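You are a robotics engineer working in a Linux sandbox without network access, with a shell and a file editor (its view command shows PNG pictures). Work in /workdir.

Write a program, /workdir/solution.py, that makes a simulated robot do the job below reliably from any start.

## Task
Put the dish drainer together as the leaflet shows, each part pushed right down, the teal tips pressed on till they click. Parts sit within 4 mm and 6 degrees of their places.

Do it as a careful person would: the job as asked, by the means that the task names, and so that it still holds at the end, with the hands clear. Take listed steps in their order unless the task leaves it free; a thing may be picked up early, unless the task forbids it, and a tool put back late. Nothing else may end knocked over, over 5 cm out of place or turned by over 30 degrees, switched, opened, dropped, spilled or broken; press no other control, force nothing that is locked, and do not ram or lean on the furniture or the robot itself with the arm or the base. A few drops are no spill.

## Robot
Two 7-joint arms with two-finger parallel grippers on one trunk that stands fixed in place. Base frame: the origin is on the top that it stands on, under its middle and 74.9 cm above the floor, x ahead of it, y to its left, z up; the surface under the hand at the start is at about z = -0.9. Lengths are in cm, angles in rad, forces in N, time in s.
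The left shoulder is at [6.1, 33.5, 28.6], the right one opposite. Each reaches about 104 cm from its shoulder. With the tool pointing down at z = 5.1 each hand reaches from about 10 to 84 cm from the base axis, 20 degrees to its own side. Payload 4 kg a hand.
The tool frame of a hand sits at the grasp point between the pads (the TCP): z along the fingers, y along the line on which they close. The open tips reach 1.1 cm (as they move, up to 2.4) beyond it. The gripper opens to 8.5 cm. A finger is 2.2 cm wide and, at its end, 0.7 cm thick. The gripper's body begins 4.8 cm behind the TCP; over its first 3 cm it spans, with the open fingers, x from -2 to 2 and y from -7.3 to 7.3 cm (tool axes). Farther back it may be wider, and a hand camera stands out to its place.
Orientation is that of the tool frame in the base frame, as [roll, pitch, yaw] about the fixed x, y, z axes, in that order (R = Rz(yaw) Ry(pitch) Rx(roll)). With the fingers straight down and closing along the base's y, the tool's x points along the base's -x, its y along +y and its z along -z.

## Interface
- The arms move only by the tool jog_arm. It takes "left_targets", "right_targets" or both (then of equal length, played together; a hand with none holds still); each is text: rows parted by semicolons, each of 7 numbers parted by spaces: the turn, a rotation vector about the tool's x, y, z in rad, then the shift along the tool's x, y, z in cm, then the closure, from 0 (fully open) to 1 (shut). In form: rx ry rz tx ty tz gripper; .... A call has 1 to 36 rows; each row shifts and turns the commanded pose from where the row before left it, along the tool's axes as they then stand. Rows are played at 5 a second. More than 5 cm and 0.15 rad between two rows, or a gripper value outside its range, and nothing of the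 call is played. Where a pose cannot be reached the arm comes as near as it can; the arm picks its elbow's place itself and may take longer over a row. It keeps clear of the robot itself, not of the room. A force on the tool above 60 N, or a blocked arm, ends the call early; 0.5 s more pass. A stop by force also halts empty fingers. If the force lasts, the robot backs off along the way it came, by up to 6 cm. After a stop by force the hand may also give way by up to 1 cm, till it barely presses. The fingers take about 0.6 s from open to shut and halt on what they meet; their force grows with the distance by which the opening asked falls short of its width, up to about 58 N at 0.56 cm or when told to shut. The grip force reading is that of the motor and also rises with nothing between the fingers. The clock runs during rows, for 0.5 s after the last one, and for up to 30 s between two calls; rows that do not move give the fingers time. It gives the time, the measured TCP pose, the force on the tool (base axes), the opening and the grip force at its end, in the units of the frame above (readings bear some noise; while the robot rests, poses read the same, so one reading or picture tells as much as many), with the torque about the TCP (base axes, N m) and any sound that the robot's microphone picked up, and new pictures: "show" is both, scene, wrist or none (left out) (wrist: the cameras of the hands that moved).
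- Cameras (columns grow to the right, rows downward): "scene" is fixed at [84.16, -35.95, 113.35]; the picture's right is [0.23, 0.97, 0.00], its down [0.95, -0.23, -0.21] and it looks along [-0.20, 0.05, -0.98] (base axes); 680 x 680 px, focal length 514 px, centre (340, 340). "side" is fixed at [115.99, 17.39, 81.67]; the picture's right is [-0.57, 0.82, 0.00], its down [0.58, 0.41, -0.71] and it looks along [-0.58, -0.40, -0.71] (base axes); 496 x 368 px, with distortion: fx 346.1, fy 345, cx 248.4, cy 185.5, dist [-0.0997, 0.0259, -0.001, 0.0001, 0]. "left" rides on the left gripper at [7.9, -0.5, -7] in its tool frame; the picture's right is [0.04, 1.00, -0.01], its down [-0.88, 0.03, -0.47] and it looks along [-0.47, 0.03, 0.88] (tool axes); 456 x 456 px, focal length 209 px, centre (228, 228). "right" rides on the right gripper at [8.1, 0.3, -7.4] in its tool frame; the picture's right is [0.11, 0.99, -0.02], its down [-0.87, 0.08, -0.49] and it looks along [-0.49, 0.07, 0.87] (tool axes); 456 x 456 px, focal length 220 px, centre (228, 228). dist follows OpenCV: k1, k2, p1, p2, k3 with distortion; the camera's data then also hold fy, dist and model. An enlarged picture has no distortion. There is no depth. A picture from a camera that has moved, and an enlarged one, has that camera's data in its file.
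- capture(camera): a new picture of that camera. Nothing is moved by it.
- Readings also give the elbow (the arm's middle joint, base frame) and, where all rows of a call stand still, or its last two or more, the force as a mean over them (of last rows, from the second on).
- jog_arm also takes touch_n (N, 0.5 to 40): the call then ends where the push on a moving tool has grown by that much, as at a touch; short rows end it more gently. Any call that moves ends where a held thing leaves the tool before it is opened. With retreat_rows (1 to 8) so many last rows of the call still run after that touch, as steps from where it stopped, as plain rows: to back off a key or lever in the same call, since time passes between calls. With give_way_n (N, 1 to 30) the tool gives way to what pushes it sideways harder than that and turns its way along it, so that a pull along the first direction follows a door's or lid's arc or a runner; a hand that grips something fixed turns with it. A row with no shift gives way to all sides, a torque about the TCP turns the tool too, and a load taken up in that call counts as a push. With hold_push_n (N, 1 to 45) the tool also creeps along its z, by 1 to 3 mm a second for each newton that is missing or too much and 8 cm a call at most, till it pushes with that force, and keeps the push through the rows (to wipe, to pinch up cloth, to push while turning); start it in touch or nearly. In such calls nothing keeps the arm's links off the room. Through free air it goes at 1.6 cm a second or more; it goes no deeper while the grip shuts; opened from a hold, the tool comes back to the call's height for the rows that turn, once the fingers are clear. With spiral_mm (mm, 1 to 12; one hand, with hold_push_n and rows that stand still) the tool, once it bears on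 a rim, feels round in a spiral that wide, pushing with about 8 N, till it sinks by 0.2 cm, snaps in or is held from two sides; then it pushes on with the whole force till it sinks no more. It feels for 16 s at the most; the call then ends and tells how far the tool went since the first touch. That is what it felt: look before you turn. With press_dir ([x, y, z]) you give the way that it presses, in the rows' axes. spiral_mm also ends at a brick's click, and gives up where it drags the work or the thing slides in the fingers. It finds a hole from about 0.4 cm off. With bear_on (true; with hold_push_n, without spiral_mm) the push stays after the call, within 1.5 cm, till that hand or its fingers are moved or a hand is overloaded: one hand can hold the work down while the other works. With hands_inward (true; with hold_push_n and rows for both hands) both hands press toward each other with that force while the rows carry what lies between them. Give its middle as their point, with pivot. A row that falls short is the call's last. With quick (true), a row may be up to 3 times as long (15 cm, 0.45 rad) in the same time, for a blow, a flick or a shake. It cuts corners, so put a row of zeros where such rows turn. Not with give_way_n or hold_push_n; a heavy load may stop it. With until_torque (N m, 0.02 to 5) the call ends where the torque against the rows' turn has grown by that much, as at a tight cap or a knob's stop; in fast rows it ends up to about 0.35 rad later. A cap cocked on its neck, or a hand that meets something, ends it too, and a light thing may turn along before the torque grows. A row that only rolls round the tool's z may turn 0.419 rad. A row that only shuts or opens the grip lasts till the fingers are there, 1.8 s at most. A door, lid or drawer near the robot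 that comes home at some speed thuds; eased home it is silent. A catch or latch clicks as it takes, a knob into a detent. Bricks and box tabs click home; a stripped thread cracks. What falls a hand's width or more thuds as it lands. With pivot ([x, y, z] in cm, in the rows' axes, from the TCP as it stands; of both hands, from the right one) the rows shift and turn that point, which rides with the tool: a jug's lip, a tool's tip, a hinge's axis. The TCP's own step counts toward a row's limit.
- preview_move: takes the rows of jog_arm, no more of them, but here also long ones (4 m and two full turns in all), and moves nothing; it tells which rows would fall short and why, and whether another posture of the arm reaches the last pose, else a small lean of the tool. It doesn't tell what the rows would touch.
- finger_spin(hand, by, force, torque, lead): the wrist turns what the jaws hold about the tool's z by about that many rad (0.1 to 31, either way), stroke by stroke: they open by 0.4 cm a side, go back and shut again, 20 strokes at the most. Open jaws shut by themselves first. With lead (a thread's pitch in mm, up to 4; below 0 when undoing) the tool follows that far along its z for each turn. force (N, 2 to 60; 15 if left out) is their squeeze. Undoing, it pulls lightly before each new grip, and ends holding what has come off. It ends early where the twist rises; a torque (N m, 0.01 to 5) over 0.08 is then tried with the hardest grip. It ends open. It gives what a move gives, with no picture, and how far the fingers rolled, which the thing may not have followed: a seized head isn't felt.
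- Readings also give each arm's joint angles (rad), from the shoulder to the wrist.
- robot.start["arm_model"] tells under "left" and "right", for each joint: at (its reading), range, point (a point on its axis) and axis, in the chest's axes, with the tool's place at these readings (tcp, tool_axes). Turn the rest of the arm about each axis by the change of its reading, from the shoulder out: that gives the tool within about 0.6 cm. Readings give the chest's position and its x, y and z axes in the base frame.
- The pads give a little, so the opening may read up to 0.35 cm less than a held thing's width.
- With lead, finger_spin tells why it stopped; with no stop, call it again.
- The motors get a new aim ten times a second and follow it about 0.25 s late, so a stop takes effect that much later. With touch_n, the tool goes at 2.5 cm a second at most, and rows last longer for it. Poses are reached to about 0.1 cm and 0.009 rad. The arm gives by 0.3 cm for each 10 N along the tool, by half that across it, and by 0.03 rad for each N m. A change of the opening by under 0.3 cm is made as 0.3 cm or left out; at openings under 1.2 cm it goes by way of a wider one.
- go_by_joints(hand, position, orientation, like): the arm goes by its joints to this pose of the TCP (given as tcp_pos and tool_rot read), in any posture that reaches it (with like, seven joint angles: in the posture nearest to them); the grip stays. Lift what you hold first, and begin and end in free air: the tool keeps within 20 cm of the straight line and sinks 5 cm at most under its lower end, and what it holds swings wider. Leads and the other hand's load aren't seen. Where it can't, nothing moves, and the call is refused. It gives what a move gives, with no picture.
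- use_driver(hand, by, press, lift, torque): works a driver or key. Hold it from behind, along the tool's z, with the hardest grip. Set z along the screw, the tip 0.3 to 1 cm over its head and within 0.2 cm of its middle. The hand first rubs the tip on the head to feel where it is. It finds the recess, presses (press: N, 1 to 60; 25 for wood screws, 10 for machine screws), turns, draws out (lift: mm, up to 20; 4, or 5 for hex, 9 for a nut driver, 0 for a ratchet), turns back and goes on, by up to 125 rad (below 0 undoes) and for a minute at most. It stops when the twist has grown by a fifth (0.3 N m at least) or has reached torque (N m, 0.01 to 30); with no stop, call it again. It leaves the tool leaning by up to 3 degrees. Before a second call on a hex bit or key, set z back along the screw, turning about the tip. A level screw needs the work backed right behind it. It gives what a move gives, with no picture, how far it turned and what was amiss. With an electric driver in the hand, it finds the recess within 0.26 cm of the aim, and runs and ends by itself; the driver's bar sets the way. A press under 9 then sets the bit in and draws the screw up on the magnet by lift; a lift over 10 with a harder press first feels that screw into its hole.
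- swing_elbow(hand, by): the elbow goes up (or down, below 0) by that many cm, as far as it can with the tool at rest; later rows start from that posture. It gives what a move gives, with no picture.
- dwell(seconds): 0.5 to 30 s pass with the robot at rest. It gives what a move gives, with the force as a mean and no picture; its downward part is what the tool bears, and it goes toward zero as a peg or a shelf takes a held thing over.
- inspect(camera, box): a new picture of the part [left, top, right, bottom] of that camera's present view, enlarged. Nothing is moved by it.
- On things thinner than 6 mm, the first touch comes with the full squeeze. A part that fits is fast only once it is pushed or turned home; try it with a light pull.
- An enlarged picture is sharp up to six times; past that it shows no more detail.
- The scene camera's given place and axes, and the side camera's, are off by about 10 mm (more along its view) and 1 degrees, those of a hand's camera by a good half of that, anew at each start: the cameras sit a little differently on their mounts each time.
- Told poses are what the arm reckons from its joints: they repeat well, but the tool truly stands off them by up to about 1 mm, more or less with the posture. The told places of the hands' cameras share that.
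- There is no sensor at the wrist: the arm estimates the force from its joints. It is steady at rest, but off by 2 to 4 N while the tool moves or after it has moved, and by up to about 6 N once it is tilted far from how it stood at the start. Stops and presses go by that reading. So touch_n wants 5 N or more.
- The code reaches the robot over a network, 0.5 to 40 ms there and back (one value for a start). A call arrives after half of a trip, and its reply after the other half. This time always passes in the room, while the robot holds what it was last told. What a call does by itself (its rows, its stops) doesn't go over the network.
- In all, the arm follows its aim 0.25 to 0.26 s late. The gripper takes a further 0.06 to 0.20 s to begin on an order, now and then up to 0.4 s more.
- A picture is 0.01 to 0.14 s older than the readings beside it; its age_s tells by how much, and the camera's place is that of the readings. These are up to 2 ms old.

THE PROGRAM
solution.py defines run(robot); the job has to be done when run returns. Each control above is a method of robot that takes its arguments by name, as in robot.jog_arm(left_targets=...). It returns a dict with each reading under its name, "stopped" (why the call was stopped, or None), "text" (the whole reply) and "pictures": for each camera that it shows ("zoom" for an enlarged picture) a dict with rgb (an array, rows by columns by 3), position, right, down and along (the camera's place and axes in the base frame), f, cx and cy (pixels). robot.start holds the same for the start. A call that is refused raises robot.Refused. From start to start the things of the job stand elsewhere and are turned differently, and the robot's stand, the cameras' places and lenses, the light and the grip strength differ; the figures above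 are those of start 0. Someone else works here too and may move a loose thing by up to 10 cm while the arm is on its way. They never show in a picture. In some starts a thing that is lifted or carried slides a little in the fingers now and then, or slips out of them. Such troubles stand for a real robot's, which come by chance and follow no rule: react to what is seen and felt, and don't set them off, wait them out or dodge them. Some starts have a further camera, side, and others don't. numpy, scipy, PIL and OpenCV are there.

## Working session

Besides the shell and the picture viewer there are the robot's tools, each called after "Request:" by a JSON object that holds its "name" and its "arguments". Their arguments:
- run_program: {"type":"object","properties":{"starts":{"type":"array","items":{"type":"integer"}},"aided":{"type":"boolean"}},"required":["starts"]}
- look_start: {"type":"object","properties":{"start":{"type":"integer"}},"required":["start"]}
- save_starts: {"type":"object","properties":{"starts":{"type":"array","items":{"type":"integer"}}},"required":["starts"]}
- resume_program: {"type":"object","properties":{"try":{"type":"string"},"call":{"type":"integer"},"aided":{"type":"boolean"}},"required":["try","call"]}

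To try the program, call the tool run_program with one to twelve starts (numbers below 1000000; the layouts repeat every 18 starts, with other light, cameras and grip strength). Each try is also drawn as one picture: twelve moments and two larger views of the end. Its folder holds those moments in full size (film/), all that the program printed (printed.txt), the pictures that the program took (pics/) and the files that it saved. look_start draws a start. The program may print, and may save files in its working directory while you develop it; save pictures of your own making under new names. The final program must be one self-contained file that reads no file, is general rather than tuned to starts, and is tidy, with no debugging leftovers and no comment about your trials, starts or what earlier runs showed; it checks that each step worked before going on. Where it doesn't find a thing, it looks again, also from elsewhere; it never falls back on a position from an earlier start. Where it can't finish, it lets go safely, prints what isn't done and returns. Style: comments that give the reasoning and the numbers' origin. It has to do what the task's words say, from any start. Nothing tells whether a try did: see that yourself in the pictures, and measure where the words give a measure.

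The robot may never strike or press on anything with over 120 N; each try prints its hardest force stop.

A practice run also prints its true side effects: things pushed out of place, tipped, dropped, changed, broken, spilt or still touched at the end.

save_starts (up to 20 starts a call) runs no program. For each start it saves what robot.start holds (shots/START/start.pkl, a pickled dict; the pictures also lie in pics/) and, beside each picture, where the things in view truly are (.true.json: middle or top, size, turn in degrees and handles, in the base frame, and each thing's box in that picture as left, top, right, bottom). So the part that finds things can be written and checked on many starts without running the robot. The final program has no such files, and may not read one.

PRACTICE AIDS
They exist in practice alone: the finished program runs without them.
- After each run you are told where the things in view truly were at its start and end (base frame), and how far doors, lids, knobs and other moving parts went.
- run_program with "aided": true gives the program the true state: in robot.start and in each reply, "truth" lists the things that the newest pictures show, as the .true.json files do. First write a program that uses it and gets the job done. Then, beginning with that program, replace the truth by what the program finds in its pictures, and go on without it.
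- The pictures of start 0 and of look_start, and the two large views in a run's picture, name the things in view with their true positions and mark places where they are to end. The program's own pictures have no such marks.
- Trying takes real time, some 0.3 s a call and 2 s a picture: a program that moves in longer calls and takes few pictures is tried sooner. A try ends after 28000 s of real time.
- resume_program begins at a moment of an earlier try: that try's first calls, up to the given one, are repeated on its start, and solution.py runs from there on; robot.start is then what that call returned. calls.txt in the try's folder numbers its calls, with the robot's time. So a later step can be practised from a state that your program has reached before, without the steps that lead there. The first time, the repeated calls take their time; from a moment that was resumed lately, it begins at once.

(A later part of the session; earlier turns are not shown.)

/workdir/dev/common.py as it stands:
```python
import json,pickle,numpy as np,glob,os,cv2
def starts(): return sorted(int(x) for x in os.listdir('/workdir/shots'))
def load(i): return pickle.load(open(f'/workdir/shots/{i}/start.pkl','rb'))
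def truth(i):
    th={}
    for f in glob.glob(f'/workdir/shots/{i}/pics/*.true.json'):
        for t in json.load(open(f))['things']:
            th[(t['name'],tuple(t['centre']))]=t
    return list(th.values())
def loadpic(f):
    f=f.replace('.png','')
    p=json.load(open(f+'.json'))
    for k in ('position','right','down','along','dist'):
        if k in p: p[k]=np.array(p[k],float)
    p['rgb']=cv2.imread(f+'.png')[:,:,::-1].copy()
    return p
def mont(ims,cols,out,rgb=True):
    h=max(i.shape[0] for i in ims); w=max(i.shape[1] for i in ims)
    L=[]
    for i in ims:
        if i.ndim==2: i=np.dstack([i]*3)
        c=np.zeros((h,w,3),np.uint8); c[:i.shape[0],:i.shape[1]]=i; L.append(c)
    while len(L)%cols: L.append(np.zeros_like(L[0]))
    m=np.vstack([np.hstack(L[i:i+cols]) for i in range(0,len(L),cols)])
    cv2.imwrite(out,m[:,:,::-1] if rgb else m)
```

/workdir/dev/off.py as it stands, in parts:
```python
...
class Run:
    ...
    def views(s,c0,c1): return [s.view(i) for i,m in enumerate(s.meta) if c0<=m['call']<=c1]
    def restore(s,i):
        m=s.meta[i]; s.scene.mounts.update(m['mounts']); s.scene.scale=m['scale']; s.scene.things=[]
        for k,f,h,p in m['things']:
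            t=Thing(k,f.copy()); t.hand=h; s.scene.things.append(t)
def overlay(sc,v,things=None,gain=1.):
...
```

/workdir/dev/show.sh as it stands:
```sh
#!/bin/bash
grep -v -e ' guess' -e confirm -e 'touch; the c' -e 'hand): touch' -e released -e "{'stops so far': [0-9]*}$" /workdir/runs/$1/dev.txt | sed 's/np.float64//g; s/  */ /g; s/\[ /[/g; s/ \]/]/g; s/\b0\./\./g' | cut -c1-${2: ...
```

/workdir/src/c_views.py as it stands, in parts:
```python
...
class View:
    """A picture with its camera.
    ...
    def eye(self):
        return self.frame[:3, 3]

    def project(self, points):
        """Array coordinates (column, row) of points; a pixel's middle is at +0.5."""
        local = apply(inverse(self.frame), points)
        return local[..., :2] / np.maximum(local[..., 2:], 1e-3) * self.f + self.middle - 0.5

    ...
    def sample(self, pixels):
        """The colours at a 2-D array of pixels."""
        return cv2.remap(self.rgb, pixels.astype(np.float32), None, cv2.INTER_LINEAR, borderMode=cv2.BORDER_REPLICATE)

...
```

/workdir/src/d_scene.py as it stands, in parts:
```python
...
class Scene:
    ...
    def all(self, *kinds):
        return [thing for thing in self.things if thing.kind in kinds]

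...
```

Request:
{"name": "run_program", "arguments": {"starts": [1,3,4,5]}}

```text
start 1: the program ran to its end; ended at 731 s after 616 calls; force stops 0; side effects: none; picture: runs/012_start1/film.png
truly, at the start (base frame, cm): drainer base middle [49.9, -9.2, 0.7], turned 84.0 degrees; tall black hoop middle [54.6, -39.3, 4.9], turned -125.0 degrees; tall black hoop middle [65.3, -39.1, 4.9], turned 68.0 degrees; tall black hoop middle [56.3, -34.5, 4.9], turned 74.0 degrees; low teal hoop middle [68.8, -44.8, 3.1], turned -123.0 degrees; low teal hoop middle [57.5, -46.2, 3.1], turned -112.0 degrees; low teal hoop middle [65.9, -33.7, 3.1], turned -96.0 degrees; black peg middle [62.2, 26.1, 4.3], turned 38.0 degrees; black peg middle [59.1, 24.2, 4.3], turned 67.0 degrees; black peg middle [55.7, 21.4, 4.3], turned 22.0 degrees; black peg middle [51.6, 18.9, 4.3], turned -37.0 degrees; cutlery holder middle [48.4, 30.1, 3.9], turned -58.0 degrees; black divider middle [56.9, 34.9, 4.9], turned 124.0 degrees; teal tip middle [60.3, 30.9, 0.5], turned -141.0 degrees; teal tip middle [56.2, 27.2, 0.5], turned -85.0 degrees; teal tip middle [53.7, 25.2, 0.5], turned 19.0 degrees
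truly, at the end (base frame, cm): drainer base middle [49.9, -9.2, 0.7], turned 84.0 degrees; tall black hoop middle [45.6, -21.6, 5.8], turned -95.0 degrees; tall black hoop middle [45.9, -18.8, 5.8], turned 85.0 degrees; tall black hoop middle [46.2, -16.0, 5.8], turned 85.0 degrees; low teal hoop middle [46.7, -10.5, 4.0], turned -96.0 degrees; low teal hoop middle [47.0, -7.7, 4.0], turned -96.0 degrees; low teal hoop middle [46.4, -13.2, 4.0], turned -95.0 degrees; black peg middle [56.3, -10.8, 5.2], turned 3.0 degrees; black peg middle [56.8, -5.3, 5.2], turned 46.0 degrees; black peg middle [55.8, -16.3, 5.2], turned -13.0 degrees; black peg middle [55.2, -21.8, 5.2], turned -71.0 degrees; cutlery holder middle [47.8, 1.1, 4.8], turned -96.0 degrees; black divider middle [47.8, 1.2, 6.2], turned 85.0 degrees; teal tip middle [55.8, -16.2, 9.9], turned -176.0 degrees; teal tip middle [56.3, -10.8, 9.9], turned -137.0 degrees; teal tip middle [56.8, -5.3, 9.9], turned -1.0 degrees

start 3: the program ran to its end; ended at 537 s after 455 calls; force stops 0; side effects: none; picture: runs/012_start3/film.png
truly, at the start (base frame, cm): drainer base middle [56.9, 0.9, 1.4], turned 101.0 degrees; tall black hoop middle [65.4, -32.3, 5.4], turned -102.0 degrees; tall black hoop middle [73.8, -27.8, 5.4], turned 165.0 degrees; tall black hoop middle [59.7, -21.8, 5.4], turned 111.0 degrees; low teal hoop middle [71.6, -24.1, 3.7], turned 164.0 degrees; low teal hoop middle [64.0, -26.0, 3.7], turned -48.0 degrees; low teal hoop middle [68.3, -20.0, 3.7], turned -59.0 degrees; black peg middle [67.6, 29.2, 4.9], turned -153.0 degrees; black peg middle [60.0, 31.2, 4.9], turned -98.0 degrees; black peg middle [54.8, 27.3, 4.9], turned 107.0 degrees;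 black peg middle [50.4, 27.9, 4.9], turned 154.0 degrees; cutlery holder middle [53.7, 39.6, 4.4], turned 137.0 degrees; black divider middle [63.2, 42.2, 5.5], turned 103.0 degrees; teal tip middle [62.7, 33.8, 1.2], turned 30.0 degrees; teal tip middle [59.9, 35.0, 1.2], turned -79.0 degrees; teal tip middle [54.9, 33.1, 1.2], turned 75.0 degrees
truly, at the end (base frame, cm): drainer base middle [56.9, 0.9, 1.4], turned 101.0 degrees; tall black hoop middle [56.0, -9.1, 6.3], turned -79.0 degrees; tall black hoop middle [56.5, -11.7, 6.3], turned 101.0 degrees; tall black hoop middle [55.5, -6.4, 6.3], turned 101.0 degrees; low teal hoop middle [54.9, -3.8, 4.6], turned -79.0 degrees; low teal hoop middle [54.4, -1.2, 4.6], turned -79.0 degrees; low teal hoop middle [53.9, 1.5, 4.6], turned -79.0 degrees; black peg middle [67.6, 29.2, 4.9], turned -153.0 degrees; black peg middle [60.0, 31.2, 4.9], turned -98.0 degrees; black peg middle [54.8, 27.4, 4.9], turned 107.0 degrees; black peg middle [50.4, 27.9, 4.9], turned 154.0 degrees; cutlery holder middle [52.2, 9.8, 5.3], turned 101.0 degrees; black divider middle [63.2, 42.3, 5.5], turned 103.0 degrees; teal tip middle [62.7, 33.8, 1.2], turned 30.0 degrees; teal tip middle [59.9, 35.0, 1.2], turned -79.0 degrees; teal tip middle [54.9, 33.1, 1.2], turned 75.0 degrees
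the divider is no longer where it was
the divider is no longer where it was
the divider is no longer where it was
the divider is no longer where it was
a divider could not be fitted

start 4: the program ran to its end; ended at 877 s after 726 calls; force stops 0; side effects: none; picture: runs/012_start4/film.png
truly, at the start (base frame, cm): drainer base middle [60.7, -4.0, 1.1], turned 100.0 degrees; tall black hoop middle [69.9, -44.1, 5.5], turned -58.0 degrees; tall black hoop middle [75.5, -35.0, 5.5], turned -74.0 degrees; tall black hoop middle [63.1, -33.1, 5.5], turned 139.0 degrees; low teal hoop middle [78.8, -39.3, 3.6], turned 137.0 degrees; low teal hoop middle [65.3, -38.1, 3.6], turned -11.0 degrees; low teal hoop middle [71.9, -26.5, 3.6], turned 159.0 degrees; black peg middle [69.5, 20.2, 4.9], turned -50.0 degrees; black peg middle [65.1, 21.0, 4.9], turned -43.0 degrees; black peg middle [58.9, 19.0, 4.9], turned 123.0 degrees; black peg middle [54.2, 16.8, 4.9], turned -31.0 degrees; cutlery holder middle [54.1, 29.1, 4.4], turned 16.0 degrees; black divider middle [67.6, 33.3, 5.5], turned 105.0 degrees; teal tip middle [70.3, 24.9, 0.9], turned -41.0 degrees; teal tip middle [63.5, 25.0, 0.9], turned -139.0 degrees; teal tip middle [58.0, 21.8, 0.9], turned -155.0 degrees
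truly, at the end (base frame, cm): drainer base middle [60.7, -4.0, 1.1], turned 100.0 degrees; tall black hoop middle [60.0, -17.6, 6.4], turned -80.0 degrees; tall black hoop middle [59.4, -14.8, 6.4], turned -80.0 degrees; tall black hoop middle [59.0, -11.9, 6.4], turned 100.0 degrees; low teal hoop middle [58.4, -9.0, 4.6], turned 100.0 degrees; low teal hoop middle [57.9, -6.2, 4.6], turned -80.0 degrees; low teal hoop middle [57.4, -3.3, 4.6], turned 100.0 degrees; black peg middle [66.6, 1.8, 5.8], turned -70.0 degrees; black peg middle [67.6, -3.8, 5.8], turned -62.0 degrees; black peg middle [68.6, -9.5, 5.8], turned 103.0 degrees; black peg middle [69.6, -15.0, 5.8], turned -62.0 degrees; cutlery holder middle [55.8, 5.7, 5.3], turned 100.0 degrees; black divider middle [55.8, 5.7, 6.9], turned 101.0 degrees; teal tip middle [67.6, -3.8, 10.7], turned -46.0 degrees; teal tip middle [66.6, 1.8, 10.7], turned -143.0 degrees; teal tip middle [68.6, -9.4, 10.7], turned -175.0 degrees
the tall hoop is no longer where it was
the right arm did not get there: stopped in row 5 (right hand): the held thing left the tool; the commanded pose is now the measured one
the fingers missed the tip

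start 5: the program ran to its end; ended at 761 s after 664 calls; force stops 0; side effects: none; picture: runs/012_start5/film.png
truly, at the start (base frame, cm): drainer base middle [46.0, -3.8, 0.7], turned 94.0 degrees; tall black hoop middle [46.9, -35.3, 4.9], turned 56.0 degrees; tall black hoop middle [54.9, -43.0, 4.9], turned -133.0 degrees; tall black hoop middle [58.2, -31.1, 4.9], turned 30.0 degrees; low teal hoop middle [55.5, -40.2, 3.1], turned -128.0 degrees; low teal hoop middle [43.3, -39.4, 3.1], turned 57.0 degrees; low teal hoop middle [46.7, -27.3, 3.1], turned -104.0 degrees; black peg middle [62.9, 19.1, 4.3], turned 67.0 degrees; black peg middle [57.5, 17.5, 4.3], turned -89.0 degrees; black peg middle [52.2, 18.1, 4.3], turned 49.0 degrees; black peg middle [48.3, 16.9, 4.3], turned -173.0 degrees; cutlery holder middle [53.5, 32.3, 3.9], turned -94.0 degrees; black divider middle [63.8, 30.5, 4.9], turned 88.0 degrees; teal tip middle [62.9, 23.2, 0.6], turned -172.0 degrees; teal tip middle [59.2, 21.5, 0.6], turned 156.0 degrees; teal tip middle [54.9, 21.7, 0.6], turned 61.0 degrees
truly, at the end (base frame, cm): drainer base middle [45.9, -3.6, 0.7], turned 95.0 degrees; tall black hoop middle [43.6, -10.9, 5.8], turned 95.0 degrees; tall black hoop middle [43.8, -13.7, 5.8], turned -85.0 degrees; tall black hoop middle [44.0, -16.5, 5.8], turned 95.0 degrees; low teal hoop middle [43.3, -8.2, 4.0], turned -85.0 degrees; low teal hoop middle [43.1, -5.5, 4.0], turned 95.0 degrees; low teal hoop middle [42.8, -2.7, 4.0], turned -85.0 degrees; black peg middle [53.4, -14.9, 5.2], turned 43.0 degrees; black peg middle [52.9, -9.4, 5.2], turned -114.0 degrees; black peg middle [52.4, -4.0, 5.2], turned 32.0 degrees; black peg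 middle [52.0, 1.4, 5.2], turned 164.0 degrees; cutlery holder middle [42.0, 6.0, 4.8], turned -85.0 degrees; black divider middle [42.0, 6.0, 6.2], turned 96.0 degrees; teal tip middle [52.9, -9.4, 9.9], turned 162.0 degrees; teal tip middle [52.4, -3.9, 9.9], turned 71.0 degrees; teal tip middle [52.0, 1.4, 9.9], turned 71.0 degrees
the peg is no longer where it was
the tip is not seen in the hand
```

```bash
cd /workdir && python3 dev/sum.py '012*'
```

```text
012_start1 plans 16 min pre 0.73 min sight 0.76 forces>21 [('7', 41)] check: share>=0.94 lat<=0.19 z -0.07..0.14 tilt<=0.017 | 730.8 #616 real 1029 s; ca
     193.6 #163 SLID  (part 1)
     195.9 #166 SLID  (part 1)
012_start3 plans 11 min pre 0.65 min sight 0.88 forces>21 [] check: share>=0.85 lat<=0.11 z -0.07..0.04 tilt<=0.014 | 537.0 #455 real 623 s; cal
     394.4 #337 TROUBLE the divider is no longer where it was  (part 7)
     419.7 #364 missing {} []  (part 7)
     432.1 #367 TROUBLE the divider is no longer where it was  (part 7)
     458.0 #394 missing {} []  (part 7)
     470.3 #397 TROUBLE the divider is no longer where it was  (part 7)
     498.6 #425 missing {} []  (part 7)
     510.8 #428 TROUBLE the divider is no longer where it was  (part 7)
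     537.0 #455 missing {} []  (part 7)
012_start4 plans 19 min pre 0.77 min sight 0.78 forces>21 [('7', 41)] check: share>=0.85 lat<=0.15 z -0.07..0.10 tilt<=0.023 | 877.1 #726 real 1181 s; ca
     250.6 #212 TROUBLE the tall hoop is no longer where it was  (part 3)
     269.6 #239 missing {} []  (part 3)
     318.3 #278 > jog_arm {} stopped in row 5 (right hand): the held thing left the tool; the commanded pose is now the {'heard': 'thud'}  (part 4)
     318.3 #278 TROUBLE the right arm did not get there: stopped in row 5 (right hand): the held thing left the tool; the commanded pose is now the measured one  (part 4)
     318.3 #278 DROPPED at [ 69.84 -44.14 24.82] 0.0  (part 4)
     337.7 #305 missing {} []  (part 4)
     387.2 #348 SLID  (part 5)
     467.4 #411 SLID  (part 7)
     776.1 #637 TROUBLE the fingers missed the tip  (part 14)
     796.7 #664 gone? tip 0.0 270 [63.555 24.956 0.177]  (part 14)
     796.7 #664 missing {} []  (part 14)
     818.0 #678 SLID  (part 14)
012_start5 plans 17 min pre 0.85 min sight 0.2 forces>21 [('7', 41), ('12', 30), ('13', 41), ('14', 41), ('15', 41)] check: share>=0.85 lat<=0.31 z -0.11..0.12 tilt<=0.134 | 760.9 #664 real 1150 s; ca
     317.7 #283 SLID  (part 5)
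     497.3 #429 TROUBLE the peg is no longer where it was  (part 10)
     519.3 #457 missing {} []  (part 10)
     712.5 #626 TROUBLE the tip is not seen in the hand  (part 15)
     717.0 #632 SLID  (part 15)
     732.1 #642 RETRY  (part 15)
```

```bash
cd /workdir && dev/show.sh 012_start4 200 | awk '/PLAN 3/,/#360/' | grep -v push | head -34; dev/show.sh 012_start4 200 | awk '/PLAN 7/,/PLAN 8/' | cut -c1-230;  dev/show.sh 012_start4 230 | awk '/PLAN 14/,/PLAN 15/' | grep -v push
```

```text
 247.2 #210 === PLAN 3 tall hoop right cost .1 at [62.333 -33.614 .066] lean .00 open 2.4
 250.6 #212 pre-grasp .99 246 [.623 .115 -.056] [.014 -.061 -.021]
 250.6 #212 TROUBLE the tall hoop is no longer where it was
 269.6 #239 missing {} []
 269.6 #239 === PLAN 3 tall hoop right cost .1 at [63.111 -33.179 .001] lean .00 open 2.4
 278.9 #242 pre-grasp .95 244 [.017 . -.] [-.003 -.002 .002]
 283.8 #246 gripped .79 of .83 [.0, .2, -.5] [.007 .076 .01]
 288.8 #253 sight 1 .79 base .95/729 [.02 .02 .] [-. -. .002]; tall hoop .97/316 [-.08 -.04 -.08] [.006 -.005 .003];
 291.1 #256 sight 1 .79 base .93/776 [.01 -.01 .] [-. -. .001]; tall hoop .94/358 [-.03 -.07 -.06] [.006 -.004 -.002];
 296.2 #259 touch .00 [-.007 .01 .003] [-.5, -.4, -.7]
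 306.6 #270 CHECK .95 423 [.03 .064 -.031] [.004 -.001 -.004] tilt .005 base [60.685 -4.036 -.454]
 306.6 #270 === PLAN 4 tall hoop right cost .3 at [69.943 -44.018 .038] lean .00 open 2.4
 310.1 #272 pre-grasp .92 219 [-.107 -.146 -.] [-.013 .007 .007]
 315.3 #276 gripped .79 of .83 [-1.1, -.2, .3] [.042 -.011 .037]
 318.3 #278 > jog_arm {} stopped in row 5 (right hand): the held thing left the tool; the commanded pose is now the {'heard': 'thud'}
 318.3 #278 TROUBLE the right arm did not get there: stopped in row 5 (right hand): the held thing left the tool; the commanded pose is now the measured one
 318.3 #278 DROPPED at [69.84 -44.14 24.82] .0
 337.7 #305 missing {} []
 337.7 #305 === PLAN 4 tall hoop right cost .6 at [75.499 -35.049 .032] lean .15 open 2.4
 345.7 #308 pre-grasp .96 266 [-.118 -.128 .001] [-.014 .017 -.003]
 350.6 #312 gripped .79 of .83 [-.4, -.2, .9] [-.045 .046 -.001]
 355.9 #319 sight 1 .79 base .93/779 [.02 .02 .01] [. . .002]; tall hoop .95/282 [.15 -.1 -.06] [.009 -.004 .001];
 358.3 #322 sight 1 .79 base .90/644 [-.01 -. -.01] [. -. .001]; tall hoop .89/300 [.2 -.03 .01] [.003 .006 -.002];
 363.4 #325 touch .04 [.042 -.028 .036] [-2.1, -1.7, .3]
 373.7 #336 CHECK .89 364 [. -.009 .004] [-.002 .003 .003] tilt .003 base [60.691 -4.009 -.526]
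 373.7 #336 === PLAN 5 tall hoop right cost 1.0 at [69.177 -44.477 .712] lean .15 open 2.4
 377.1 #338 pre-grasp .77 230 [-.428 -.045 .043] [-.033 .046 .021]
 381.7 #341 gripped .79 of .83 [.4, .8, -.1] [.036 -.015 .085]
 387.2 #348 sight 1 .79 base .90/561 [.01 .04 .05] [-. -. .002]; tall hoop .86/296 [1.06 -.17 -.4] [.022 .068 -.002];
 387.2 #348 SLID
 389.8 #351 sight 1 .79 base .88/469 [-.02 .03 -.05] [. -. .002]; tall hoop .97/300 [.07 -.04 -.35] [-.003 .006 -.002];
 394.6 #354 touch -.01 [-.034 .008 -.007] [-1.2, -2.8, 1.1]
 405.2 #365 CHECK .95 354 [-.03 .142 -.008] [.018 .004 -.005] tilt .018 base [60.708 -4.009 -.536]
 405.2 #365 === PLAN 6 holder left cost .2 at [54.016 29.049 .03] lean .00 open 7.4
 453.1 #398 === PLAN 7 divider left cost .4 at [67.283 33.145 .044] lean .00 open 2.0
 457.1 #400 pre-grasp .81 175 [.031 -.003 -.014] [-.009 -.005 .012]
 462.0 #404 gripped .4 of .41 [-.7, -.1, 1.4] [-.005 -.052 -.012]
 467.4 #411 sight 1 .4 holder .94/405 [-.08 -. -.02] [. .004 -.002]; base .83/310 [-.03 -.05 -.04] [. -. .003]; divider .95/215 [-.03 .04 .41] [-.004 .009 .006];
 467.4 #411 SLID
 469.2 #414 sight 1 .4 holder .93/457 [-.03 .04 .02] [.002 .001 -.]; base .80/312 [-.02 -.01 .02] [. -. .001]; divider .94/247 [-.02 .04 -.05] [-.003 . .001];
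 473.3 #417 touch 7.91 [.081 -.007 7.911] [-.1, 1.0, .8]
 475.2 #418 push 13 [.001 -.047 7.881] [-. -.003 -.002] [.1, .1, 12.3] .4
 477.1 #419 push 21 [-.059 -.027 6.011] [.002 .005 -.006] [.6, -2.7, 9.2] .4
 479.1 #420 push 21 [-.059 -.027 3.831] [.002 .006 -.004] [.9, -2.2, 10.2] .4
 481.0 #421 push 21 [-.039 -.027 1.831] [.002 .006 -.006] [.7, -1.4, 10.5] .4
 482.9 #422 push 21 [-.029 .013 .291] [-. .007 -.006] [-1.1, -.5, 16.6] .4
 484.8 #423 push 21 [-.019 .013 .291] [. .006 -.006] [-.6, -.1, 20.2] .4
 486.7 #424 push 30 [-.009 .023 .281] [-.002 .004 .001] [-2.0, .8, 30.2] .4
 488.7 #425 push 41 [-.009 .063 .261] [-.005 .001 -.001] [-1.1, 1.5, 41.1] .4
 495.8 #434 CHECK .96 148 [.129 .083 .075] [.013 -.01 .003] tilt .019 base [60.725 -4.123 -.464]
 495.8 #434 === PLAN 8 peg right cost 1.0 at [54.065 16.7 .043] lean .15 open 2.8
 758.6 #628 === PLAN 14 tip left cost .5 at [63.543 24.94 .177] lean .15 open 3.4
 763.9 #631 pre-grasp 1.0 91 [.012 .016 -.] [-.006 .013 .]
 772.3 #635 gripped .0 of 1.76 [.2, .2, .5] [-.059 .031 -.171]
 776.1 #637 TROUBLE the fingers missed the tip
 796.7 #664 gone? tip .0 270 [63.555 24.956 .177]
 796.7 #664 missing {} []
 796.7 #664 === PLAN 14 tip left cost .5 at [70.305 24.89 .165] lean .15 open 3.4
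 803.7 #667 pre-grasp .97 91 [-.005 -.049 -.] [.004 .017 .]
 812.5 #671 gripped 1.73 of 1.76 [-1.0, -.8, 1.3] [.041 -.002 -.139]
 818.0 #678 sight 1 1.73 peg 1.00/201 [.02 -.06 -.01] [-.005 .001 -.]; base .76/484 [. -.05 .02] [. . .001]; tip .93/69 [-.13 -.02 .38] [-.001 -. -.];
 818.0 #678 SLID
 819.6 #681 sight 1 1.73 peg 1.00/196 [-.03 . -.03] [-.002 . -.]; base .76/445 [-.02 -. -.02] [. . .001]; tip .95/65 [-.02 .05 .04] [.001 .003 -.];
 824.8 #684 touch .13 [.106 -.086 .129] [-.2, -1.1, -.8]
 835.4 #695 CHECK .99 168 [-.05 .019 -.009] [-.007 -.011 -.] tilt .011 base [60.599 -4.02 -.586]
 835.4 #695 === PLAN 15 tip left cost .2 at [58.761 22.441 -.05] lean .00 open 3.4
```

```bash
cd /workdir && dev/show.sh 012_start5 250 | awk '/PLAN 10/,/#458/' | head -3; dev/show.sh 012_start5 250 | awk '/PLAN 12/,0' | sed 's/base [^;]*;//'
```

```text
 494.3 #427 === PLAN 10 peg left cost .0 at [51.173 18.256 -.226] lean .00 open 2.8
 497.3 #429 pre-grasp .88 128 [.674 -.101 -.063] [-.011 -.077 .]
 497.3 #429 TROUBLE the peg is no longer where it was
 586.2 #518 === PLAN 12 tip left cost .2 at [48.238 24.739 -.125] lean .00 open 3.3
 589.0 #520 pre-grasp 1.0 90 [.011 .058 .] [-.006 -.005 .]
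 597.6 #524 gripped 1.64 of 1.68 [.8, -.5, .0] [-. .027 .137]
 603.5 #531 sight 1 1.64 peg 1.00/212 [-.01 -.09 -.04] [-.002 .003 .];  tip .93/46 [-.02 -.01 .07] [-.004 -.002 -.];
 604.9 #534 sight 1 1.64 peg .99/193 [-.06 .01 .01] [-.002 -.001 -.];  tip .91/46 [.01 -. .02] [-.001 .007 .];
 609.3 #537 touch .68 [.046 -.029 .68] [1.0, -.2, -.9]
 611.2 #538 push 13 [-.044 .011 .65] [-. .002 -.] [1.0, -.8, 12.4] 1.64
 613.1 #539 push 21 [-.054 .031 .5] [-.001 .004 .001] [.8, -.9, 20.2] 1.64
 615.0 #540 > jog_arm {'hold_push_n': 30, 'press_dir': [.030811651019662198, .007578375058979033, .9994964784294681]} {'heard': 'snap'}
 615.0 #540 push 30 [-.184 .141 -.07] [.007 .006 -.005] [-.7, -1.1, 27.0] 1.64
 616.9 #541 push 30 [-.154 .081 -.14] [.007 .006 -.005] [-.2, -1.3, 29.4] 1.64
 623.4 #550 CHECK .99 169 [.037 -.021 -.097] [.003 .016 .] tilt .022 base [45.974 -3.637 -.804]
 623.4 #550 === PLAN 13 tip left cost .0 at [62.827 23.201 -.126] lean .00 open 3.3
 626.9 #552 pre-grasp 1.0 90 [.062 .023 .] [-.007 .008 .]
 635.4 #556 gripped 1.64 of 1.68 [.6, .6, 1.0] [.025 -.043 -.124]
 640.7 #563 sight 1 1.64 peg .99/202 [.02 -.15 -.01] [-.001 -.003 -.];  tip .88/49 [-.09 -.01 .28] [-.001 -.004 -.];
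 642.2 #566 sight 1 1.64 peg .98/191 [-.02 . -.03] [-.002 . -.];  tip .85/46 [-.04 -.02 .24] [. .001 -.];
 646.5 #569 touch .77 [.07 -.055 .773] [.5, .0, .9]
 648.4 #570 push 13 [-.02 .025 .763] [.002 .003 .001] [1.1, -.3, 13.0] 1.64
 650.3 #571 push 21 [.06 .015 .643] [.002 .003 .003] [1.5, -.9, 20.4] 1.64
 652.2 #572 push 30 [.02 .025 .463] [.003 .001 .005] [1.9, -1.1, 28.9] 1.64
 654.1 #573 > jog_arm {'hold_push_n': 41, 'press_dir': [.031061200583286642, .002897330313602104, .999513285202042]} {'heard': 'snap'}
 654.1 #573 push 41 [-.2 .205 -1.597] [.009 .012 -.] [-.2, -.8, 33.0] 1.61
 660.5 #582 CHECK 1.00 163 [.028 -.027 .021] [-.016 .033 .] tilt .044 base [45.978 -3.688 -.758]
 660.5 #582 === PLAN 14 tip left cost .1 at [59.161 21.559 -.122] lean .00 open 3.3
 664.2 #584 pre-grasp 1.0 90 [-.007 .037 -.] [-.005 -.004 .]
 672.1 #588 gripped 1.64 of 1.68 [-1.2, .2, .5] [.036 .027 .049]
 677.7 #595 sight 1 1.64 peg .96/191 [-. -.14 .01] [-.003 . -.];  tip .87/46 [-.06 -.04 .12] [-.001 -.004 -.];
 679.1 #598 sight 1 1.64 peg .96/179 [.01 .03 -.05] [-.001 -.001 .];  tip .93/46 [-.02 -.01 .09] [-.001 .003 -.];
 683.4 #601 touch .77 [.073 -.001 .771] [.4, -1.0, -.4]
 685.2 #602 push 13 [.033 .049 .741] [.004 -.002 .] [1.4, -2.2, 13.2] 1.64
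 687.1 #603 push 21 [-.067 .059 .631] [.005 .007 .002] [2.4, -2.1, 20.4] 1.64
 689.1 #604 push 30 [-.047 .029 .511] [.005 .004 .002] [3.1, -1.9, 29.0] 1.64
 691.0 #605 > jog_arm {'hold_push_n': 41, 'press_dir': [.030888485772644355, -.0026348315770244753, .9995193640491316]} {'heard': 'snap'}
 691.0 #605 push 41 [-.287 .219 -1.009] [.013 .011 .002] [.0, .3, 36.2] 1.64
 697.5 #614 CHECK .98 159 [.032 -.023 .001] [-.02 .034 .] tilt .055 base [45.97 -3.705 -.795]
 697.5 #614 === PLAN 15 tip left cost .1 at [54.877 21.761 -.132] lean .00 open 3.3
 700.1 #616 pre-grasp 1.0 89 [-.047 -.095 -.] [.007 .001 -.]
 708.0 #619 gripped 1.67 of 1.68 [1.0, -.2, .2] [.002 -.075 .08]
 712.5 #626 sight 1 1.61 peg .97/185 [.01 -.11 -.01] [.001 -.002 .];  tip .69/52 [-.26 .02 .23] [-.003 -.118 -.];
 712.5 #626 sight 3 1.61 peg .96/185 [-. -.01 .] [-.001 . -.];  tip .59/58 [-.22 -.02 .22] [.013 -.021 .001];
 712.5 #626 sight 3 1.61 peg .96/185 [. -. .] [-. . .];  tip .20/20 [-.08 -. .08] [.003 -.011 .001];
 712.5 #626 sight 1 1.61 peg .96/185 [-. . -.] [-. . .];  tip .20/20 [-.02 -.01 .04] [.001 -.002 .];
 712.5 #626 TROUBLE the tip is not seen in the hand
 717.0 #632 sight 1 1.61 peg .96/187 [-. -.06 .01] [.001 . .];  tip .67/42 [-.1 .01 -.1] [-.001 -.024 .];
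 717.0 #632 sight 3 1.61 peg .96/187 [-. -. .] [-. . -.];  tip .65/43 [.18 -.01 -.3] [.004 -.023 .001];
 717.0 #632 sight 3 1.61 peg .96/187 [. -. .] [. . .];  tip .67/43 [.13 .01 -.16] [-.024 .018 -.];
 717.0 #632 sight 1 1.61 peg .95/188 [-. . -.] [-. -. -.];  tip .88/41 [-.44 .04 .04] [.005 -.038 .];
 717.0 #632 SLID
 719.5 #635 sight 1 1.61 peg .96/161 [.03 .02 -.01] [-. -.001 -.];  tip .78/49 [-. . .01] [. -.052 -.];
 724.5 #638 touch -.34 [.035 -.082 -.335] [.5, -.8, 3.4]
 726.4 #639 push 13 [-.075 .058 -.385] [.006 .004 -.002] [-.1, .3, 13.9] 1.61
 728.3 #640 push 21 [-.155 .118 -.485] [.004 -.001 -.002] [-.2, -.2, 20.9] 1.61
 730.2 #641 push 30 [-.135 .108 -.655] [.001 .001 -.002] [.5, -.6, 30.4] 1.61
 732.1 #642 RETRY
 734.5 #646 sight 1 1.61 peg .90/164 [.04 . .03] [-.007 -.003 -.];  tip .73/49 [-.12 -.01 .1] [-.001 -.097 .];
 738.4 #649 touch 1.05 [.064 -.023 1.066] [.5, -.8, .6]
 740.3 #650 push 13 [-.046 .117 1.046] [.003 .005 .] [-.3, -.2, 12.2] 1.61
 742.2 #651 push 21 [-.096 .097 1.026] [.004 .002 -.] [-1.3, .9, 20.9] 1.61
 744.1 #652 push 30 [-.216 .087 .946] [.001 .005 -.001] [-2.5, .7, 30.8] 1.61
 746.0 #653 > jog_arm {'hold_push_n': 41, 'press_dir': [-.14128471359923858, .013848386289622847, .9898721395793383]} {'heard': 'snap'}
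 746.0 #653 push 41 [-.746 .607 -2.774] [.024 .036 .004] [2.6, -2.0, 3.0] 1.49
 752.7 #662 CHECK .95 153 [-.092 -.013 -.045] [-.11 .059 -.002] tilt .134 base [45.898 -3.682 -.782]
 760.9 #664 real 1150 s; calls 1051 s of which pictures 120 s (307)
```

```bash
cd /workdir/dev && cat > a.py <<'EOF'
from off import *
T=collections.defaultdict(list)
for i in starts():
    for t in truth(i): T[t['name']].append(t.get('tilt',0))
for k,v in T.items(): print(k,sorted(collections.Counter(v).items()))
ims=[]
r=Run('012_start3'); sc=r.scene
v=r.views(337,337)[0]; r.restore(v.n); p=sc.all('divider')[0]; ims.append(overlay(sc,v,[p],1.3))
r=Run('012_start5'); sc=r.scene
for c in (625,626,634,645,646):
    v=r.views(c,c)[0]; r.restore(v.n); ims.append(overlay(sc,v,[t for t in sc.things if t.hand],1.3))
mont(ims,3,'/tmp/m.png')
EOF
python3 a.py; grep -A1 'PLAN 7' ../runs/012_start3/dev.txt | head -5 | cut -c1-150
```

```text
drainer base [(0, 37)]
tall black hoop [(0, 111)]
low teal hoop [(0, 111)]
black peg [(0, 148)]
cutlery holder [(0, 37)]
black divider [(0, 3), (1, 9), (3, 23), (4, 1), (5, 1)]
teal tip [(0, 111)]
 390.3 #335 === PLAN 7 divider left cost 0.3 at [62.978 42.325  0.399] lean 0.00 open 2.0
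 394.4 #337 pre-grasp 0.65 186 [ 0.203 -0.772  0.001] [ 0.026 -0.013 -0.019]
--
 419.7 #364 === PLAN 7 divider left cost 0.3 at [63.078 42.236  0.421] lean 0.00 open 2.0
 432.1 #367 pre-grasp 0.69 186 [ 0.12  -0.566 -0.002] [ 0.005  0.004 -0.005]
```

View /tmp/m.png

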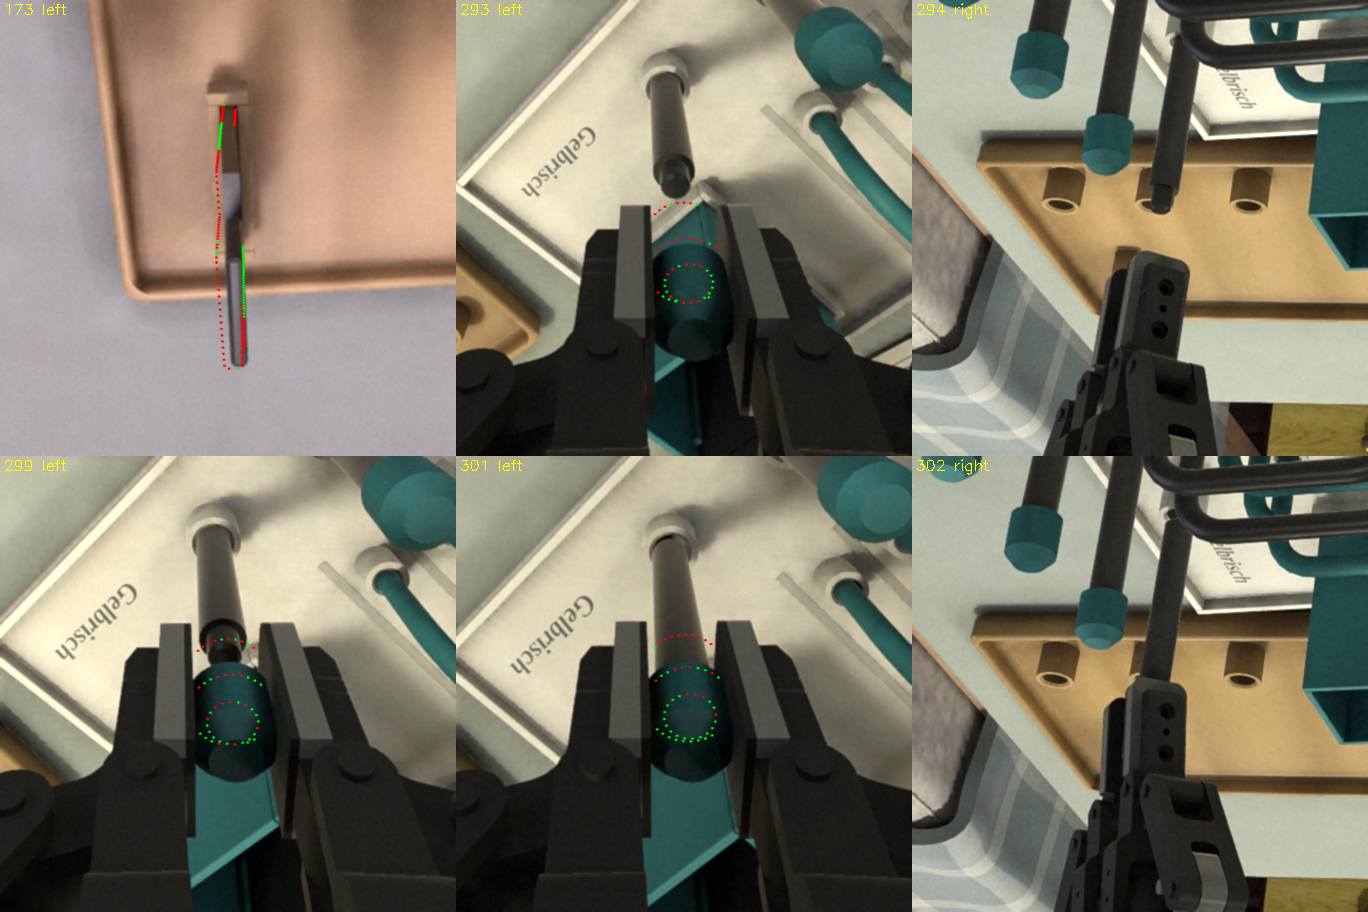

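```bash
cd /workdir/dev && cat > a.py <<'EOF'
from off import *
ims=[]
for i in [26 if i==8 else i for i in range(18)]:
    p=load(i)['pictures']['scene']; v=View(p,'scene',{'scene':np.eye(4)},None,None)
    g=np.indices((250,400)).transpose(1,2,0)*.4; P=np.dstack([g[...,0]+0,g[...,1]-80,np.full((250,400),-.5)])
    im=np.clip(v.sample(v.project(P)),0,255).astype(np.uint8); cv2.putText(im,str(i),(3,14),0,.5,(255,255,0),1); ims.append(im)
mont(ims,5,'/tmp/m.png')
EOF
python3 a.py
```

```text
(no output)
```

View /tmp/m.png

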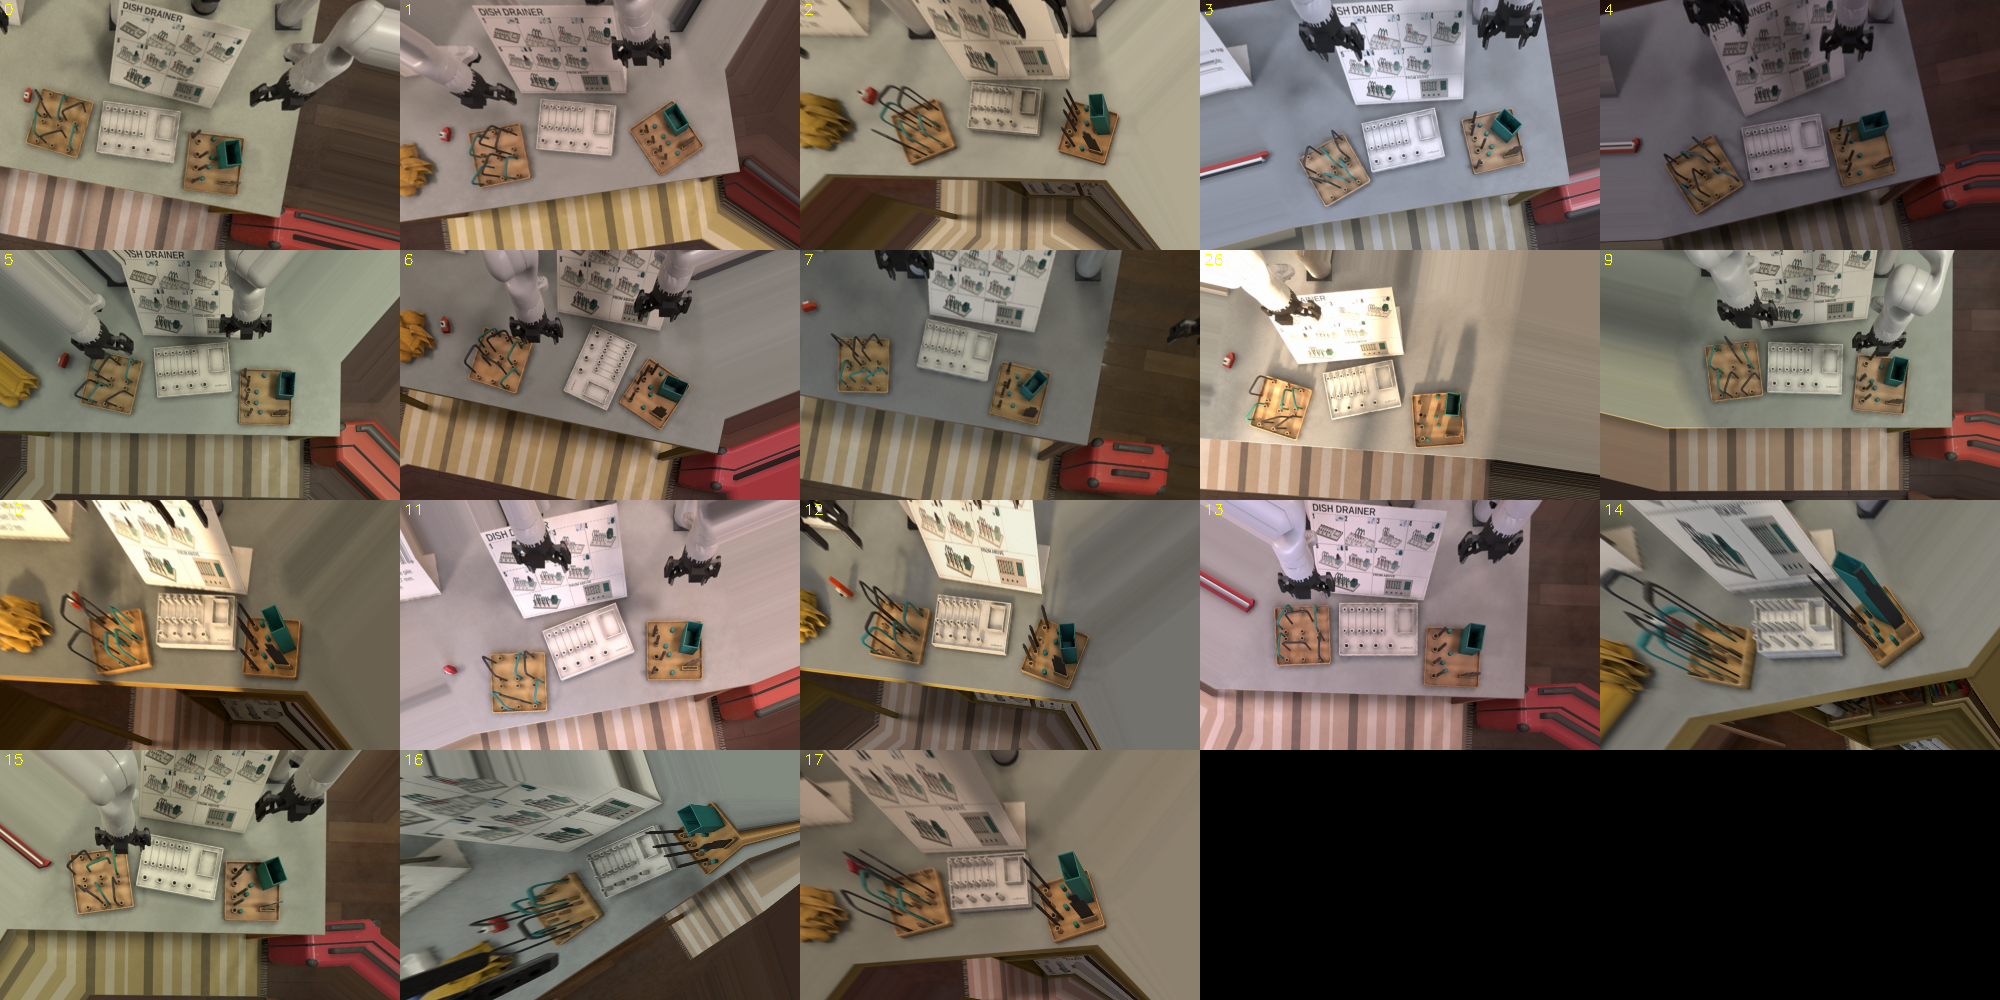

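```bash
cd /workdir && (dev/show.sh 012_start1 250 | awk '/PLAN 1 /,/PLAN 2/' ; dev/show.sh 012_start5 250 | awk '/PLAN 5 /,/PLAN 6/') | grep -v -e push -e SLID | sed 's/base [^;]*;//'; for s in 1 4 5; do grep ' sight' runs/012_start$s/dev.txt | sed 's/.*; *\([a-z]\)/\1/; s/  */ /g' | awk 'NR%2==0' | sed 's/ hoop//; s/ [01]\.[0-9]*\/[0-9]*//; s/\] \[.*//; s/0\././g' | tr '\n' ';' | cut -c1-420; echo; done
```

```text
 177.4 #150 === PLAN 1 low hoop right cost .4 at [68.848 -44.791 -.373] lean .00 open 2.4
 181.3 #152 pre-grasp 1.0 178 [-.172 -.023 .002] [.013 .034 -.005]
 187.6 #156 gripped .76 of .80 [-1.2, -1.5, -1.2] [.007 -.107 .127]
 193.6 #163 sight 1 .76  low hoop .78/258 [.11 .04 -.46] [-.006 -.01 .001];
 195.9 #166 sight 1 .76  low hoop .96/286 [-.04 .01 -.41] [-.003 -.001 -.005];
 200.8 #169 touch .01 [.02 .038 .013] [-1.7, -.1, 3.1]
 211.8 #180 CHECK .99 309 [.012 .116 -.007] [.016 -.003 .002] tilt .016 base [49.928 -9.13 -.805]
 211.8 #180 === PLAN 2 low hoop right cost .6 at [65.826 -33.672 -.369] lean .15 open 2.4
 304.5 #271 === PLAN 5 tall hoop right cost .1 at [58.071 -31.012 -.265] lean .00 open 2.4
 307.8 #273 pre-grasp 1.0 209 [-.226 .283 .01] [.041 .032 -.01]
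 312.6 #276 gripped .78 of .79 [.4, .3, -1.3] [-.018 -.024 .087]
 317.7 #283 sight 1 .78  tall hoop .97/238 [.46 .09 -.01] [-.006 .004 -.];
 319.9 #286 sight 1 .78  tall hoop .96/278 [-.06 -.06 .02] [.003 -.013 .001];
 324.6 #289 touch -.07 [.001 .061 -.065] [-2.1, -.4, 1.9]
 335.4 #300 CHECK .97 298 [.087 -.016 -.025] [.001 -.009 -.002] tilt .009 base [46.066 -3.828 -.781]
 335.4 #300 === PLAN 6 holder left cost .1 at [53.471 32.302 -.246] lean .00 open 7.1
low [ .15 .07 -.09;low [-.04 .01 -.41;low [ .04 -. -.06;tall [ .23 .01 -.13;tall [-.06 -.03 -.02;tall [ .36 -.02 -.02;holder [-.12 -. -.03;divider [-.12 .03 -.04;peg [-.09 .04 -.09;peg [-.06 .04 .06;peg [-.05 -.06 -.02;peg [-.1 -.05 .08;tip [-.07 -.04 .19;tip [-.05 -.03 .29;tip [ .11 -.02 .22;tip [-.12 -.04 .14;

low [ .01 .07 -.27;low [-.02 -.04 -.04;low [-. -. .07;tall [-.03 -.07 -.06;tall [ .2 -.03 .01;tall [ .07 -.04 -.35;holder [. .12 .1 ;divider [-.02 .04 -.05;peg [-.12 -. -.02;peg [-.09 -.01 -.01;peg [-.08 -.02 -.04;peg [-.19 .05 -.07;tip [-.04 -.02 .26;tip [ .07 .03 -. ;tip [-.02 .05 .04;tip [-.02 .02 .14;

low [ .07 -.06 -.05;low [ .01 .06 -.09;low [ .03 -.14 -. ;tall [.22 .08 .02;tall [ .29 -.06 -.04;tall [-.06 -.06 .02;holder [-.06 .06 .19;divider [ .02 .04 -.13;peg [-.01 .01 .06;peg [ .15 -.01 .03;peg [ .21 -.03 .03;peg [ .35 -.03 -.01;tip [ .01 -. .02;tip [-.04 -.02 .24;tip [-.02 -.01 .09;tip [-.22 -.02 .22;tip [-.02 -.01 .04;tip [ .18 -.01 -.3 ;tip [-.44 .04 .04;tip [-.12 -.01 .1 ;
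```

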